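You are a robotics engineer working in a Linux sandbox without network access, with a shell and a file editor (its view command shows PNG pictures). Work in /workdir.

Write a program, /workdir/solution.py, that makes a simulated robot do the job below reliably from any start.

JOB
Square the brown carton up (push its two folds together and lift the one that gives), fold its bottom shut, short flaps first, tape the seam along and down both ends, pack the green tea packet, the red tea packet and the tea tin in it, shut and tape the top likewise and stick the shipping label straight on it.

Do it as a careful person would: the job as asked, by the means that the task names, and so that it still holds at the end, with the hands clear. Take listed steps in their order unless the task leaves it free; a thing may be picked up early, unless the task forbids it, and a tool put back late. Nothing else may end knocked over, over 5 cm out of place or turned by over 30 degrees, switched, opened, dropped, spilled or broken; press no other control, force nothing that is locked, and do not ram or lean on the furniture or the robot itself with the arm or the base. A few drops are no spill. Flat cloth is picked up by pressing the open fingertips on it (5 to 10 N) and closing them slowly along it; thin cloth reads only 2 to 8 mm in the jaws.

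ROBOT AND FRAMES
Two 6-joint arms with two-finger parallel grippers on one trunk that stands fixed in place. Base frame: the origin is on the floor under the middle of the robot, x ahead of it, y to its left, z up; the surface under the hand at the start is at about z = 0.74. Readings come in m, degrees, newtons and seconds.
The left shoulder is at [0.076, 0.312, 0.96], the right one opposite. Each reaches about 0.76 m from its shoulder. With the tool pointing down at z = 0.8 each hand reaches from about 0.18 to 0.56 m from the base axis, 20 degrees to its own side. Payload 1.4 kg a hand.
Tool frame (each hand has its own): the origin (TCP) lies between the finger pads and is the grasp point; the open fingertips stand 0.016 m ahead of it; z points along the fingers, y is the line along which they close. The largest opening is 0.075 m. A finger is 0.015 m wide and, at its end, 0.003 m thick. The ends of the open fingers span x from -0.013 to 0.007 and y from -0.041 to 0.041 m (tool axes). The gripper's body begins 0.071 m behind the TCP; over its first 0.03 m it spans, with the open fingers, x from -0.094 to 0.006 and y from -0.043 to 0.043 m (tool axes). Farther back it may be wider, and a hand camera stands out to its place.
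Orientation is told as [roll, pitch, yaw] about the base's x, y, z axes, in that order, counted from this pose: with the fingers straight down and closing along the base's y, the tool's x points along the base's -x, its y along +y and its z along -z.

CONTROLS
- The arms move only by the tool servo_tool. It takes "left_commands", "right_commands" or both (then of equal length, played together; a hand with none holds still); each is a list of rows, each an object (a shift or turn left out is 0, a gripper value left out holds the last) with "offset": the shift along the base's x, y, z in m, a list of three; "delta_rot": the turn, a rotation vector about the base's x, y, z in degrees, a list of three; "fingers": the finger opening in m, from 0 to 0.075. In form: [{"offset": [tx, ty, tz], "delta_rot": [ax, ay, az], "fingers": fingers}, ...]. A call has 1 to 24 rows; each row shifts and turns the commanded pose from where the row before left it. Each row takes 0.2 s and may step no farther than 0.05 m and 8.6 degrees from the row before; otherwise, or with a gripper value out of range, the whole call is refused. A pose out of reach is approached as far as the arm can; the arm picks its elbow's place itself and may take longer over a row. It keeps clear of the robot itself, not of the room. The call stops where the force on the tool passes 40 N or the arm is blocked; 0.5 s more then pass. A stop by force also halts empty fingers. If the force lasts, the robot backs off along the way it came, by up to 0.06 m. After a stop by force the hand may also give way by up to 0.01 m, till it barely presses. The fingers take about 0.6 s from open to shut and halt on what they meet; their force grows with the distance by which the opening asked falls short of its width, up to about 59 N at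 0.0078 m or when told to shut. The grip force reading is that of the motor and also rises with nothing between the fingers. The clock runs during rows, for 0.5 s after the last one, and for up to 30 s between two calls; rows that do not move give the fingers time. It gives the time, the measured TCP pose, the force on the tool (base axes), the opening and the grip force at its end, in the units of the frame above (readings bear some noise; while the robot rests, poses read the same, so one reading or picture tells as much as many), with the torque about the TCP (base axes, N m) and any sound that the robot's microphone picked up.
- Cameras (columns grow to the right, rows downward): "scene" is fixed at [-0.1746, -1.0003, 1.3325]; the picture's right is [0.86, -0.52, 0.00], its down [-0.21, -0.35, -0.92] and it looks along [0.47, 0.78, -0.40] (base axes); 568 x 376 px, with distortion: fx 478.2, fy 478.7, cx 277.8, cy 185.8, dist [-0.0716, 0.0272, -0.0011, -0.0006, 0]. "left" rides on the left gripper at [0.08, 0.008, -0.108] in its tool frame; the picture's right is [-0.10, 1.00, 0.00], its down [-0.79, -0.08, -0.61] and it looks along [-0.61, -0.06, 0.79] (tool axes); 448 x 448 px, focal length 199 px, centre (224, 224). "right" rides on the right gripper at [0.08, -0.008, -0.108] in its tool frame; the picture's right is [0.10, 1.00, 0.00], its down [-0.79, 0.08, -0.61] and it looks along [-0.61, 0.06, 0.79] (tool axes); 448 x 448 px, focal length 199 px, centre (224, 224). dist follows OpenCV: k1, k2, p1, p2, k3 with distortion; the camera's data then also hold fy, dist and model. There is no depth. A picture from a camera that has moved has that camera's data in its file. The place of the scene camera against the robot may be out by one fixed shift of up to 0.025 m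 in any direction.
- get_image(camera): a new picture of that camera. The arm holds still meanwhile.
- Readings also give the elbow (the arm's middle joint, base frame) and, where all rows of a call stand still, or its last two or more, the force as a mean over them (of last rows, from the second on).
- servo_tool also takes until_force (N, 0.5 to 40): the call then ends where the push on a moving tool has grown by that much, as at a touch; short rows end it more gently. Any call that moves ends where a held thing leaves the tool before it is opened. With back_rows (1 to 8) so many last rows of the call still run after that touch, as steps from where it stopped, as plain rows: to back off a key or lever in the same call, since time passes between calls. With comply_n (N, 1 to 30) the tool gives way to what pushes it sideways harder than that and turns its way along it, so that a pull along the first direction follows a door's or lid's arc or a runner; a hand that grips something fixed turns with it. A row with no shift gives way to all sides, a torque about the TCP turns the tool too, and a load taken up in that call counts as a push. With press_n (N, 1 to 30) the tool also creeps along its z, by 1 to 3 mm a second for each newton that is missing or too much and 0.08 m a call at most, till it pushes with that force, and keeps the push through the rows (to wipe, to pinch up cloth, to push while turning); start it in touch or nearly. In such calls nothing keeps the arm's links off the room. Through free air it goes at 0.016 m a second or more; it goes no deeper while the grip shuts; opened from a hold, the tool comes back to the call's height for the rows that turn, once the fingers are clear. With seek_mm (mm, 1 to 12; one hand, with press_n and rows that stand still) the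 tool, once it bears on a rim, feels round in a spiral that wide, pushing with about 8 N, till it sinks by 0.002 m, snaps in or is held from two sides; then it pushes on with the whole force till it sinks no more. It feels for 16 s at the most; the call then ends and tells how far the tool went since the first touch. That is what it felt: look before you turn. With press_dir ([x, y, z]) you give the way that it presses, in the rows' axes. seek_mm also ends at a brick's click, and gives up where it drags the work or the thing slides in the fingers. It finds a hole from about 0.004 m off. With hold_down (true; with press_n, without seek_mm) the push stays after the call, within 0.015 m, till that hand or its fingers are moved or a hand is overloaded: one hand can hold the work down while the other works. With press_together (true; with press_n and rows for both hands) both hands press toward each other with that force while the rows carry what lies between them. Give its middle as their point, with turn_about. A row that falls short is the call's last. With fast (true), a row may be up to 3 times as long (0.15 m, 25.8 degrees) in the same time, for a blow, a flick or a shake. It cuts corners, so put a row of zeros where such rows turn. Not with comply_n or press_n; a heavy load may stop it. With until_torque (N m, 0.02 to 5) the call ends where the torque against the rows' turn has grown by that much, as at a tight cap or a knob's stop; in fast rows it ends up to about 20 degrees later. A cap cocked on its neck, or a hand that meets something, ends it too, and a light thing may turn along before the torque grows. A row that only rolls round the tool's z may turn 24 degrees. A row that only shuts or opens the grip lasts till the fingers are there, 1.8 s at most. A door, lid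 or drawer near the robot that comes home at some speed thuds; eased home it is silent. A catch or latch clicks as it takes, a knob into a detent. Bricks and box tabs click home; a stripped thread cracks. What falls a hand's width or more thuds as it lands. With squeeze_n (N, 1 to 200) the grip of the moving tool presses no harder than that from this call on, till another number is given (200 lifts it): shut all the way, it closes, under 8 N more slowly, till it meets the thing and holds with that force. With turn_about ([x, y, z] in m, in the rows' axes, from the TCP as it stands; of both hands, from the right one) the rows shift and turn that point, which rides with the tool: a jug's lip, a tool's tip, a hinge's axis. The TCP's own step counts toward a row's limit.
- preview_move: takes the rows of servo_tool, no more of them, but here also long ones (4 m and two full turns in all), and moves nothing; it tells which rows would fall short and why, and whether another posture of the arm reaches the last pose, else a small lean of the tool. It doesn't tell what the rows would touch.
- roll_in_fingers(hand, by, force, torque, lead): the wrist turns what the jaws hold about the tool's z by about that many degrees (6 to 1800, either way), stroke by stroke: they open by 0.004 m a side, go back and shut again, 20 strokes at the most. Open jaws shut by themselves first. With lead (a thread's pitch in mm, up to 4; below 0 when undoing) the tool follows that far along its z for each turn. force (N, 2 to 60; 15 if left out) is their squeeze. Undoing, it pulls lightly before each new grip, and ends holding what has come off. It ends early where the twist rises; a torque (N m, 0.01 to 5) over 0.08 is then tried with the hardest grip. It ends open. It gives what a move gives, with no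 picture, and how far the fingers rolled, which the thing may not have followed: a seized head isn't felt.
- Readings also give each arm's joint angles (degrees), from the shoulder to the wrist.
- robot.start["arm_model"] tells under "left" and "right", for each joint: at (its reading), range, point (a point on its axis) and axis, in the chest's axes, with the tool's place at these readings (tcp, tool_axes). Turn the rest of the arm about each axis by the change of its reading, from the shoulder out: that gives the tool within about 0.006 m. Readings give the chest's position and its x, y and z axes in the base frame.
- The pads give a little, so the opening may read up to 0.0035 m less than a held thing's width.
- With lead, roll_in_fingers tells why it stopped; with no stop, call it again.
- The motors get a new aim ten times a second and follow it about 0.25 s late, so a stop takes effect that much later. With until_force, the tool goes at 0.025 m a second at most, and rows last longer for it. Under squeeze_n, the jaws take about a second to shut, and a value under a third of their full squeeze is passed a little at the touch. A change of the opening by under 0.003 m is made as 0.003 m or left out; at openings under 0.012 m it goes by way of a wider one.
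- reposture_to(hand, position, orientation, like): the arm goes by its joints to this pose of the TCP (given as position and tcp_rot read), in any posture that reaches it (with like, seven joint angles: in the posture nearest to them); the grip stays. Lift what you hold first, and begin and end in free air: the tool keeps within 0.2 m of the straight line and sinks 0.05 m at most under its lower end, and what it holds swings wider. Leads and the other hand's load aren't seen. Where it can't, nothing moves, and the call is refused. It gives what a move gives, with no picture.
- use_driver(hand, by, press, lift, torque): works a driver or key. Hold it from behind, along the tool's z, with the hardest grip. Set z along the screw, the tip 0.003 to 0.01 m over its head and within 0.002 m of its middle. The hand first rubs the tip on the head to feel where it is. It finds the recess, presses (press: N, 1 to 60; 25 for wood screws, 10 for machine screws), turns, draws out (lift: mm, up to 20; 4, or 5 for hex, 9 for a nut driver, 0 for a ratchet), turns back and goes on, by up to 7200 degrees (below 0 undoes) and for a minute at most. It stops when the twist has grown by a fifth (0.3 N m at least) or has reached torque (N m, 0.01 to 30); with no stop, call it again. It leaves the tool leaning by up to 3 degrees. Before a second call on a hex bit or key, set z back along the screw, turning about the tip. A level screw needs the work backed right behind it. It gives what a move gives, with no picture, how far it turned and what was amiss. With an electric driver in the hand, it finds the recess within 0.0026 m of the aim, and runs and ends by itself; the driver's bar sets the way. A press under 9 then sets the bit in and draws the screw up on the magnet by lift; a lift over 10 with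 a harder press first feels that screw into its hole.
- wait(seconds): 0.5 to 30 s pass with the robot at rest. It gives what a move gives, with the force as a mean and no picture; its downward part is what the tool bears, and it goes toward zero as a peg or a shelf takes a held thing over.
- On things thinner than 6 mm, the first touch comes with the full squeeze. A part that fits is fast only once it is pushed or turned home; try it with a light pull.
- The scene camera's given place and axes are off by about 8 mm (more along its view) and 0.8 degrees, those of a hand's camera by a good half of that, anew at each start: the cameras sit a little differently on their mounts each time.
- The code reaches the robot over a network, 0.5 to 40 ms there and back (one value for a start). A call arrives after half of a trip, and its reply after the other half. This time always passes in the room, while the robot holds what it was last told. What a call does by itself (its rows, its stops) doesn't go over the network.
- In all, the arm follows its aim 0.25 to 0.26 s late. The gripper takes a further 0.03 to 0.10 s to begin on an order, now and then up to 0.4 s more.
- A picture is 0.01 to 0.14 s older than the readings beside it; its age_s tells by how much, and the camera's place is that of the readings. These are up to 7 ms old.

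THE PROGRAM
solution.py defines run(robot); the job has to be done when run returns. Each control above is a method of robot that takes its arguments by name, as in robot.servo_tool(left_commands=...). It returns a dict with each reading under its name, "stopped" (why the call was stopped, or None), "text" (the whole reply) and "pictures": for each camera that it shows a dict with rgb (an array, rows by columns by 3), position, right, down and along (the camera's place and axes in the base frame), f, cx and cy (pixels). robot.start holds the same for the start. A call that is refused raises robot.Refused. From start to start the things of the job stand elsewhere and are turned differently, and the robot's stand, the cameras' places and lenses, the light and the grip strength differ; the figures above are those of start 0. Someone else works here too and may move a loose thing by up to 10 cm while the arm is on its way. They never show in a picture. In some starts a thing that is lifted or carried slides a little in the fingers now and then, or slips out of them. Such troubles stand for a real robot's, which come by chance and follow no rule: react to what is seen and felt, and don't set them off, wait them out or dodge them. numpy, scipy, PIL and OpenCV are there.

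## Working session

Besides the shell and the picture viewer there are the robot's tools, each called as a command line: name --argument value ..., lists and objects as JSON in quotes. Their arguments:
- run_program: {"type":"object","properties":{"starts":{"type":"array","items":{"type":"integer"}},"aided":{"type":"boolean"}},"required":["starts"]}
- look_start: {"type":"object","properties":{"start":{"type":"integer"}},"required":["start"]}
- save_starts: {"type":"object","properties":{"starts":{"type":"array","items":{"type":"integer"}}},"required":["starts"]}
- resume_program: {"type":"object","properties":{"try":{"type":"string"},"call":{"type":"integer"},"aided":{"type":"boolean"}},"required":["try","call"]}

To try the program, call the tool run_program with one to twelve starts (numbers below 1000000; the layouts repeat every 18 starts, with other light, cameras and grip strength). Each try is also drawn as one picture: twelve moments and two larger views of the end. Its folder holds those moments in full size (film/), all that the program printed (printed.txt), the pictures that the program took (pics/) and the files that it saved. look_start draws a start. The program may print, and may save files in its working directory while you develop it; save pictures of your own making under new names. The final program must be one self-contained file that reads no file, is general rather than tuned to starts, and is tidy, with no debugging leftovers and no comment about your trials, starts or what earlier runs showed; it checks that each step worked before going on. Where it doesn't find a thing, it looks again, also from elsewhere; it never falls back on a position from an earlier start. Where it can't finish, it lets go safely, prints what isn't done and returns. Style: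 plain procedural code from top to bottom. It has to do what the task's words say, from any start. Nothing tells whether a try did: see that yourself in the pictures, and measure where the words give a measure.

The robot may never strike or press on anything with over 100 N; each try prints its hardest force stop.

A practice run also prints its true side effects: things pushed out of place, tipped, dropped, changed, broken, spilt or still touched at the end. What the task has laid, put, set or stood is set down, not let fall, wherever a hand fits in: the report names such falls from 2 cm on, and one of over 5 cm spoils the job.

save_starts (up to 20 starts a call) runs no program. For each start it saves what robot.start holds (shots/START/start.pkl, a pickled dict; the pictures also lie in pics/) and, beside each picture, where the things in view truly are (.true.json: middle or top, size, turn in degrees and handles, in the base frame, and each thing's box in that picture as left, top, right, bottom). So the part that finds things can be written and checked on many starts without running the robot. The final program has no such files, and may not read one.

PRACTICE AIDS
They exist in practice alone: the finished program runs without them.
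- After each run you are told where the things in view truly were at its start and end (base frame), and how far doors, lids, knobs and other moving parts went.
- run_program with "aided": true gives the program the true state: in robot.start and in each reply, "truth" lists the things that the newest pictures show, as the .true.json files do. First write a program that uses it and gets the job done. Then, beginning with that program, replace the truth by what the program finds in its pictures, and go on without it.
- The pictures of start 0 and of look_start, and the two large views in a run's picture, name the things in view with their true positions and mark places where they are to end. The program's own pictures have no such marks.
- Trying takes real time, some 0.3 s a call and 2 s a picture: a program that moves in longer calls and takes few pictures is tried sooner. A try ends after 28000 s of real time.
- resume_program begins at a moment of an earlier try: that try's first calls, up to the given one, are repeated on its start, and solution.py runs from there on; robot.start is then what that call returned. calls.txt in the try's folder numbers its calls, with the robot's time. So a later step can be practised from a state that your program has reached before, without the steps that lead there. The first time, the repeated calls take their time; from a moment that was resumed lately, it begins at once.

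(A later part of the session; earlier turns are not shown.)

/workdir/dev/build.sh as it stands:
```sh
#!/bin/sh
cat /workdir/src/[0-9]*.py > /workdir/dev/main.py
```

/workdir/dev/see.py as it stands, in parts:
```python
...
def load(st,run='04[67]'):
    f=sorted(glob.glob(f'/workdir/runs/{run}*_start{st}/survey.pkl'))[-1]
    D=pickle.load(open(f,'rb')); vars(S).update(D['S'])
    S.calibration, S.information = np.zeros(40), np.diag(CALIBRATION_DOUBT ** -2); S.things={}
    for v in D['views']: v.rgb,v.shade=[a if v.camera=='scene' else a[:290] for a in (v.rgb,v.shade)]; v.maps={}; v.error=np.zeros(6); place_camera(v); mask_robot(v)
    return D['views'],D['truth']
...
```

```bash
cd /workdir && cat src/3_vision.py; cat /tmp/d2.py /tmp/f.sh dev/all.sh
```

```text
# ---------------------------------------------------------------- pictures

def camera_pose(view, calibration):
    errors = calibration[SLOTS[view.camera]]
    if view.camera == "scene":
        return view.given[0] + errors[:3], turn(errors[3:]) @ view.given[1]
    _, tcp, axes = arm(view.camera, view.joints, errors)
    place, frame = S.mount[view.camera]
    return tcp + axes @ (place + errors[11:14]), axes @ turn(errors[14:]) @ frame


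def place_camera(view):
    """Sets a picture's eye and axes from the calibration and the picture's own small error."""
    eye, axes = camera_pose(view, S.calibration)
    view.eye, view.axes = eye + view.error[:3], turn(view.error[3:]) @ axes


def camera_slopes(view):
    """How the camera's place and turn change with the calibration."""
    eye, axes = camera_pose(view, S.calibration)
    slopes = np.zeros((6, 40))
    for k in range(40)[SLOTS[view.camera]]:
        moved, turned = camera_pose(view, S.calibration + 1e-4 * np.eye(40)[k])
        slopes[:, k] = np.r_[moved - eye, turn_between(axes, turned)] / 1e-4
    return slopes


def project(view, points):
    local = (points - view.eye) @ view.axes
    depth = np.maximum(local[..., 2], 0.01)
    x, y, lens = local[..., 0] / depth, local[..., 1] / depth, view.lens
    if lens.get("dist") is not None:
        k1, k2, p1, p2, k3 = lens["dist"]
        square = np.minimum(x * x + y * y, 2)
        scale = 1 + square * (k1 + square * (k2 + square * k3))
        x, y = (x * scale + 2 * p1 * x * y + p2 * (square + 2 * x * x), y * scale + p1 * (square + 2 * y * y) + 2 * p2 * x * y)
    return np.stack([lens["f"] * x + lens["cx"] - 0.5, lens.get("fy", lens["f"]) * y + lens["cy"] - 0.5], -1)


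def pixel(image, places, *layer):
    x = np.clip(places[..., 0] + 0.5, 0, image.shape[1] - 1).astype(int)
    y = np.clip(places[..., 1] + 0.5, 0, image.shape[0] - 1).astype(int)
    return image[(y, x) + layer]


def mask_robot(view):
    """Marks the part of a picture that shows neither arm."""
    free = np.zeros(view.rgb.shape[:2], np.uint8)
    free[4:-4, 4:-4] = 1
    for hand, (joints, opening) in view.arms.items():
        if hand == view.camera:
            _, tcp, axes = arm(hand, joints)
            finger = np.array([(0.009, -0.002, 0.019), (0.009, 0.006, 0.019), (-0.011, -0.002, 0.019), (0.012, 0.026, -0.052),
                               (0.012, 0.026, -0.07), (0.012, -0.002, -0.07), (-0.07, -0.002, -0.07)]) + opening / 2 * Y
            for side in (-1, 1):
                cv2.fillConvexPoly(free, cv2.convexHull(project(view, tcp + finger * [1, side, 1] @ axes.T).astype(np.int32)), 0)
            continue
        balls = arm_balls(hand, joints, opening)
        balls = np.vstack([balls[:len(hand_balls(0))], balls[-11:], [np.r_[FEET[hand] - k * Z, 0.05] for k in (-0.03, 0.02, 0.08)]])
        for ball, place in zip(balls, project(view, balls[:, :3])):
            depth = (ball[:3] - view.eye) @ view.axes[:, 2]
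            if depth > 0.04:
                cv2.circle(free, (int(place[0]), int(place[1])), int(view.lens["f"] * (ball[3] + 0.006) / depth), 0, -1)
    view.free = free > 0


def make_view(camera, picture):
    rgb = picture["rgb"] if camera == "scene" else picture["rgb"][:290]
    shade = np.log(cv2.GaussianBlur(rgb.astype(np.float32), (0, 0), 0.7) + 12)
    grey = shade.mean(2, keepdims=True)
    axes = Rotation.from_matrix(np.array([picture[k] for k in ("right", "down", "along")]).T).as_matrix()
    view = SimpleNamespace(camera=camera, rgb=rgb, lens=picture, given=(np.array(picture["position"]), axes),
                           shade=0.7 * grey + 2 * (shade - grey), error=np.zeros(6), maps={},
                           arms={hand: (read_joints(hand), S.reply[hand + "_finger_gap"]) for hand in SIDES})
    if camera != "scene":
        tcp, tool = reading(camera)
        place, frame = S.mount.setdefault(camera, (tool.T @ (view.given[0] - tcp), tool.T @ axes))
        view.joints = solve(camera, view.given[0] - axes @ frame.T @ place, axes @ frame.T, NOMINAL)[0]
    place_camera(view)
    mask_robot(view)
    return view


def snap(camera):
    return make_view(camera, S.robot.get_image(camera=camera)["pictures"][camera])


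def ramp(value, low, high):
    return np.clip((value - low) / (high - low), 0, 1)


def colour_map(view, colour):
    """How well each pixel fits a colour, from 0 to 1."""
    if colour not in view.maps:
        hue, depth, light = cv2.split(cv2.cvtColor(cv2.blur(view.rgb.astype(np.float32) / 255, (3, 3)), cv2.COLOR_RGB2HSV))
        if colour == "black":
            fits = ramp(light, 0.45, 0.3) * ramp(depth, 0.6, 0.45)
        elif colour == "white":
            fits = ramp(light, 0.45, 0.65) * ramp(depth, 0.25, 0.15)
        else:
            middle, width, least = {"card": (32, 12, 0.3), "tape": (30, 12, 0.6), "yellow": (53, 10, 0.42),
                                    "red": (0, 14, 0.35), "green": (130, 35, 0.3)}[colour]
            fits = ramp(np.abs(wrap(hue - middle)), width + 4, width - 4) * ramp(depth, least - 0.08, least + 0.08) * ramp(light, 0.1, 0.2)
        view.maps[colour] = fits.astype(np.float16)
    return view.maps[colour]


def edge_map(view, blur):
    """How near each pixel is to an edge, from 0 to 255, for eight directions of the edge."""
    if blur not in view.maps:
        across, down = (cv2.Sobel(view.shade, cv2.CV_32F, k, 1 - k, scale=0.25) for k in (1, 0))
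        rise = [np.linalg.norm(swing(down, -across, 22.5 * k), axis=2).astype(np.float32) for k in range(8)]
        reach = np.ones((int(blur) // 2 * 2 + 1,) * 2, np.uint8)
        edges = [(255 * ramp(rise[k] - 2 * rise[k - 4], 0.03, 0.13)).astype(np.uint8) for k in range(8)]
        view.maps[blur] = np.dstack([cv2.GaussianBlur(cv2.dilate(edge, reach), (0, 0), blur / 2) for edge in edges])
    return view.maps[blur]


def normals(view, points, directions):
    places = project(view, points)
    return places, unit((project(view, points + 0.001 * directions) - places)[..., ::-1] * [-1, 1] + 1e-9)


def edge_steps(view, places, normal, reach):
    """The picture's contrast along each normal, at every half pixel within reach."""
    steps = np.arange(-reach - 1, reach + 1.1, 0.5)
    line = places[:, None] + steps[:, None] * normal[:, None]
    shade = sum(cv2.remap(view.shade, (line + k * normal[:, None, ::-1] * [1, -1]).astype(np.float32), None,
                          cv2.INTER_LINEAR, borderMode=cv2.BORDER_REPLICATE) for k in (-1.5, 0, 1.5)) / 3
    return steps[2:-2], np.linalg.norm(shade[:, 4:] - shade[:, :-4], axis=2)


def match_edges(view, points, directions, reach):
    """The pixels from each point to the picture's edge, their weights, and pixels per m moved."""
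    places, normal = normals(view, points, directions)
    steps, contrast = edge_steps(view, places, normal, reach + 1)
    before, middle, after = contrast[:, :-2], contrast[:, 1:-1], contrast[:, 2:]
    merit = (middle >= before) * (middle > after) * np.minimum(middle, 0.25) * np.exp(-1.4 * (steps[1:-1] / reach) ** 2)
    best = np.arange(len(points)), merit.argmax(1)
    miss = steps[1:-1][best[1]] + np.clip((after - before)[best] / ((2 * middle - before - after)[best] + 1e-9), -1, 1) / 4
    weight = ramp(middle[best], 0.04, 0.12) * (merit[best] > 0) / (1 + (miss / (0.35 * reach)) ** 2)
    slopes = np.stack([((project(view, points + 1e-4 * axis) - places) * normal).sum(1) / 1e-4 for axis in EYE], 1)
    return miss, weight, slopes


def in_sight(view, points, solids):
    sight = pixel(view.free, project(view, points))
    sight[sight] = ~hidden(view.eye, points[sight], solids + ROBOT_BODY)
    return sight


# ---------------------------------------------------------------- finding things

def features(view, solids, blockers, most=120):
    """The edge points that a picture should show, and points inside the solids by colour."""
    points, directions = outline(solids)
    shown = np.flatnonzero(~hidden(view.eye, points, solids + blockers))
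    shown = shown[::len(shown) // most + 1]
    patches = {}
    for s in solids:
        if s.colour:
            inner = s.centre + (rim(s.half, s.round)[:, :3] * 0.75) @ s.axes.T
            patches[s.colour] = np.vstack([patches.get(s.colour, inner[:0]), inner[~hidden(view.eye, inner, blockers + [b for b in solids if b.colour != s.colour])]])
    return points[shown], directions[shown], {colour: p[::len(p) * 3 // most + 1] for colour, p in patches.items() if len(p)}


def evidence(view, feature, pivot, moves, blur):
    """How well a picture bears each move (shift and turn about a pivot) of the features out."""
    points, directions, patches = feature
    turns = np.swapaxes(turn(moves[:, 3:]), 1, 2).astype(np.float32)
    shifts = (pivot + moves[:, None, :3]).astype(np.float32)
    places, normal = normals(view, (points - pivot) @ turns + shifts, directions @ turns)
    direction = np.round(heading(normal) / 22.5 - 4).astype(int) % 8
    score = ((pixel(edge_map(view, blur), places, direction) / 255 - 0.25) * pixel(view.free, places)).sum(1) / max(len(points), 40)
    for colour, inner in patches.items():
        places = project(view, (inner - pivot) @ turns + shifts)
        score += ((pixel(colour_map(view, colour), places) - 0.45) * pixel(view.free, places)).sum(1) / max(len(inner), 15) / len(patches)
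    return score


def anneal(score, moves, fine):
    """The best move: tries the given ones, then ever closer round the best of them."""
    random = np.random.default_rng(0)
    for blur, scale, keep in ((8, 4, 24), (6, 2, 12), (4, 1, 6), (2, 0.5, 3), (2, 0, 1)):
        scores = np.concatenate([score(part, blur) for part in np.array_split(moves, len(moves) // 500 + 1)])
        best = moves[np.argsort(-scores)[:keep]]
        moves = np.vstack([best, np.repeat(best, 12 + 120 // keep, 0) + scale * fine * random.normal(size=(keep * (12 + 120 // keep), 6))])
    return best[0], scores.max()


def search(views, name, reach, twist):
    """Looks for a thing on the table, within a reach and a turn of where it is thought to be."""
    state = S.things[name]
    blockers = all_solids([name]) + ROBOT_BODY if np.max(reach) < 0.05 else []
    shown = [(view, features(view, solids_of(name), blockers)) for view in views]
    moves = np.random.default_rng(0).uniform(-1, 1, (int(300 + 12000 * np.max(reach)), 6)) * np.r_[reach * np.ones(2), 0, 0, 0, twist]
    moves[0] = 0
    move, score = anneal(lambda moves, blur: sum(evidence(view, feature, state[:3], moves, blur) for view, feature in shown),
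                         moves, np.array([0.0025, 0.0025, 0, 0, 0, min(twist / 4, 2)]))
    state[:6] += move
    return score


def align(view, slack=0):
    """Turns and shifts a picture's camera till the known things fit; they may be off by `slack`."""
    view.error = np.zeros(6)
    place_camera(view)
    slopes = camera_slopes(view)
    spread = slopes @ np.linalg.inv(S.information) @ slopes.T + np.diag(PICTURE_DOUBT ** 2 + [slack ** 2, slack ** 2, 0, 0, 0, 0])
    shown = [features(view, solids_of(name), all_solids([name]), 70) for name in S.things]
    moves = np.random.default_rng(0).multivariate_normal(np.zeros(6), spread, 1500)
    view.error = -anneal(lambda moves, blur: sum(evidence(view, feature, view.eye, moves, blur) for feature in shown),
                         moves, np.minimum(np.sqrt(np.diag(spread)) / 4, [0.0015] * 3 + [0.3] * 3))[0]
    place_camera(view)
    mask_robot(view)


PICTURE_DOUBT = np.array([0.0012] * 3 + [0.22] * 3)


def fit(views, doubts, reaches=(4, 3, 3, 2, 2), learn=False):
    """Fits things to the pictures' edges; `doubts` tells how far off each one's state may be.

    Gives for each thing the share of its edges that was found and how unsure its state stays.
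    With `learn` the calibration keeps what the pictures tell about it."""
    free = [(name, k) for name, doubt in doubts.items() for k in np.flatnonzero(doubt)]
    first = 40 + len(free)
    size = first + 6 * len(views)
    calibration = S.calibration.copy()
    for view in views:
        eye, axes = camera_pose(view, calibration)
        view.error = np.r_[view.eye - eye, turn_between(axes, view.axes)]
    offset = np.r_[np.zeros(first), np.concatenate([view.error for view in views])]
    slopes = [camera_slopes(view) for view in views]
    for reach in reaches:
        doubt = [[doubts[name][k] for name, k in free]]
        for view in views:
            stray = np.sqrt(1 + np.mean((view.error / PICTURE_DOUBT) ** 2) / 2)
            doubt.append(PICTURE_DOUBT * (0.1 if view.camera == "scene" else stray))
        normal = np.diag(np.r_[np.zeros(40), np.concatenate(doubt) ** -2.0])
        normal[:40, :40] = S.information
        pull = -normal @ offset
        solids, found = all_solids(), {}
        for view in views:
            place_camera(view)
        for name in doubts:
            points, directions = outline(solids_of(name))
            columns = [40 + i for i, (owner, _) in enumerate(free) if owner == name]
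            motion = np.zeros((len(points), 3, len(columns)))
            for i, k in enumerate(np.flatnonzero(doubts[name])):
                nudged = S.things[name] + 1e-4 * np.eye(len(S.things[name]))[k]
                motion[:, :, i] = (outline(solids_of(name, nudged))[0] - points) / 1e-4
            weights = [np.zeros(5)]
            for i, view in enumerate(views):
                sight = in_sight(view, points, solids)
                if sight.any():
                    miss, weight, slope = match_edges(view, points[sight], directions[sight], reach)
                    camera = -np.hstack([slope, np.radians(np.cross(points[sight] - view.eye, slope))])
                    rows = np.hstack([camera @ slopes[i], np.einsum("ni,nik->nk", slope, motion[sight]), camera])
                    used = np.r_[0:40, columns, first + 6 * i:first + 6 * i + 6].astype(int)
                    normal[np.ix_(used, used)] += rows.T @ (weight[:, None] * rows)
                    pull[used] += rows.T @ (weight * miss)
                    weights.append(weight)
            found[name] = np.concatenate(weights).mean()
        step = np.linalg.solve(normal, pull)
        offset += step
        S.calibration = calibration + offset[:40]
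        for (name, k), change in zip(free, step[40:]):
            S.things[name][k] += change
        for view, error in zip(views, offset[first:].reshape(-1, 6)):
            view.error = error
    for view in views:
        place_camera(view)
    spread = np.linalg.inv(normal)
    unsure = {name: np.zeros(len(doubt)) for name, doubt in doubts.items()}
    for i, (name, k) in enumerate(free):
        unsure[name][k] = np.sqrt(spread[40 + i, 40 + i])
    if learn:
        S.information = np.linalg.inv(spread[:40, :40] + np.diag((0.02 * CALIBRATION_DOUBT) ** 2))
    else:
        S.calibration = calibration
    return found, unsure


def calibrate_mount(hand, views):
    """Finds how a hand's camera sits from the edges of its own fingers."""
    lines = np.array([[(7, 2.6, 16), (8.5, 6.4, -12.1)], [(8.5, 6.4, -12.1), (9.8, 22.5, -53.5)], [(-7.2, 0, 13.3), (-33.1, 0, -24.4)]]) / 1000
    share = np.linspace(0.1, 0.9, 16)[:, None, None]
    finger = (lines[:, 0] + share * (lines[:, 1] - lines[:, 0])).reshape(-1, 3) + views[0].arms[hand][1] / 2 * Y
    points = np.vstack([finger, finger * [1, -1, 1]])
    directions = np.tile(unit(lines[:, 1] - lines[:, 0]), (32, 1)) * np.repeat([[1, 1, 1], [1, -1, 1]], 48, 0)
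    slots = slice(SLOTS[hand].start + 11, SLOTS[hand].stop)
    errors, prior = np.zeros(6), np.diag(CALIBRATION_DOUBT[slots] ** -2)
    for reach in (40, 15, 4, 3, 2, 2):
        eye, axes = S.mount[hand][0] + errors[:3], turn(errors[3:]) @ S.mount[hand][1]
        views = [SimpleNamespace(shade=view.shade, lens=view.lens, eye=eye, axes=axes) for view in views]
        matches = [match_edges(view, points, directions, reach) for view in views]
        rows = -np.hstack([matches[0][2], np.radians(np.cross(points - eye, matches[0][2]))])
        if reach > 4:
            contrast = np.mean([np.minimum(edge_steps(view, *normals(view, points, directions), reach)[1], 0.4) for view in views], 0)
            shifts = np.random.default_rng(0).normal(size=(6000, 3)) * reach * 0.00016
            steps = np.clip(2 * (shifts @ rows[:, :3].T + reach) + 0.5, 0, 4 * reach).astype(int)
            errors[:3] += shifts[cv2.blur(contrast, (9, 1))[np.arange(len(points)), steps].mean(1).argmax()]
        else:
            normal = prior + np.mean([rows.T @ (weight[:, None] * rows) for _, weight, _ in matches], 0)
            errors += np.linalg.solve(normal, np.mean([rows.T @ (weight * miss) for miss, weight, _ in matches], 0) - prior @ errors)
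    S.calibration[slots] = errors
    S.information[slots, slots] = np.linalg.inv(np.linalg.inv(normal) + np.diag([0.0006 ** 2] * 3 + [0.2 ** 2] * 3))


import sys; sys.path.insert(0,'/workdir/dev')
from dry import *
import os
A,B=map(int,os.environ.get('K','1,99').split(','))
def f():
    if A>2: S.things['carton'][WALLS]=90; S.things['carton']=placed(S.spot if A<10 else S.packing_spot,90 if A<10 else 100,90 if A==3 else 180 if A<10 else 360)
    if A>4: S.things['carton'][BOTTOM[2:]]=88
    if A>5: S.things['carton'][BOTTOM[:2]]=53 if A==6 else 90
    if A in(7,8,9): S.things['carton'][YAW]=122
    if A>12:
        for n in ITEMS: S.things[n][:2]=S.spot[:2]
    if A>13: S.things['carton'][TOP[2:]]=88
    if A>14: S.things['carton'][TOP[:2]]=53 if A==15 else 90
    if A>15: S.things['carton'][YAW]=122
    S.things['carton']=resting('carton',S.things['carton'])
    for k,(n,s) in enumerate(STEPS):
        if A<=k<=B: OUT.append('#%d'%k); s()
for st in map(int,sys.argv[1:]): dry(st,f)
sed 's/#[0-9]* \(#\)/\1/g; s/#[0-9]* \(#\)/\1/g;s/#[0-9]* \(#\)/\1/g; s/#[0-9]* \(#\)/\1/g; s/ [0-9]*s sim [0-9]*s//; s/ #[0-9]*$//'
#!/bin/sh
sh /workdir/dev/build.sh; (python $1 0 1 2 3 4 5 6 7 > /tmp/o1 2>&1 &  python $1 8 9 10 11 12 13 14 15 > /tmp/o2 2>&1; wait); cat /tmp/o1 /tmp/o2 | cut -c1-${2:-260}
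```

```bash
cd /workdir && cat dev/mont.py; grep -n "pic" runs/058_start1/log.txt | awk -F'[][]' '$2>390 && $2<430' | tr '\n' ' '; ls runs/058_start1/pics | grep -E "^(39|40|41|42)[0-9]_.*png" | tr '\n' ' '
```

```text
import sys,cv2,glob,numpy as np,os
# mont.py run pattern [cols] [scale] [x0 y0 x1 y1] ; pattern may be comma list of indexes
run=sorted(glob.glob(f'/workdir/runs/{sys.argv[1]}*'))[-1]
fs=[]
for pat in sys.argv[2].split(','):
    fs+=sorted(glob.glob(f'{run}/{pat}' if '/' in pat or pat.endswith('g') else f'{run}/pics/{pat}*.png'))
cols=int(sys.argv[3]) if len(sys.argv)>3 else 3
sc=float(sys.argv[4]) if len(sys.argv)>4 else 1
ims=[]
for f in fs:
    im=cv2.imread(f)
    if len(sys.argv)>5:
        x0,y0,x1,y1=map(int,sys.argv[5:9]); im=im[y0:y1,x0:x1]
    im=cv2.resize(im,None,fx=sc,fy=sc,interpolation=cv2.INTER_CUBIC if sc>1 else cv2.INTER_AREA)
    cv2.putText(im,os.path.basename(f)[:-4],(3,14),0,0.5,(0,255,255),1)
    ims.append(im)
H=max(i.shape[0] for i in ims);W=max(i.shape[1] for i in ims)
rows=(len(ims)+cols-1)//cols
M=np.zeros((rows*H,cols*W,3),np.uint8)
for k,i in enumerate(ims): M[k//cols*H:k//cols*H+i.shape[0],k%cols*W:k%cols*W+i.shape[1]]=i
cv2.imwrite('/workdir/pics/a.png',M); print(len(ims),M.shape)
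229:[393] pic scene 230:[394] pic left 231:[395] pic right 235:[398] pic right 239:[400] pic scene 240:[401] pic left 241:[402] pic right 246:[405] pic scene 247:[406] pic left 248:[407] pic right 254:[412] pic scene 255:[413] pic left 256:[414] pic right 268:[425] pic scene 269:[426] pic left 270:[427] pic right 406_scene.png 407_left.png 408_right.png 412_left.png 415_scene.png 416_left.png 417_right.png 427_scene.png 428_left.png 429_right.png 
```

```bash
cd /workdir && python3 - <<'E'
import pickle,sys,cv2,numpy as np
sys.path.insert(0,'dev')
from main import *
ims=[]
for n in (402,414,427,446):
    D=pickle.load(open(f'runs/058_start1/look_{n}.pkl','rb'))
    for v in D['views']:
        if v.camera!='scene' or n in(427,446): ims.append(cv2.resize(v.rgb[:,:,::-1],(448,290)))
ims=ims[:9]
while len(ims)%3: ims.append(ims[0]*0)
cv2.imwrite('pics/a.png',np.vstack([np.hstack(ims[k:k+3]) for k in range(0,len(ims),3)]))
E
```

```text
(no output)
```

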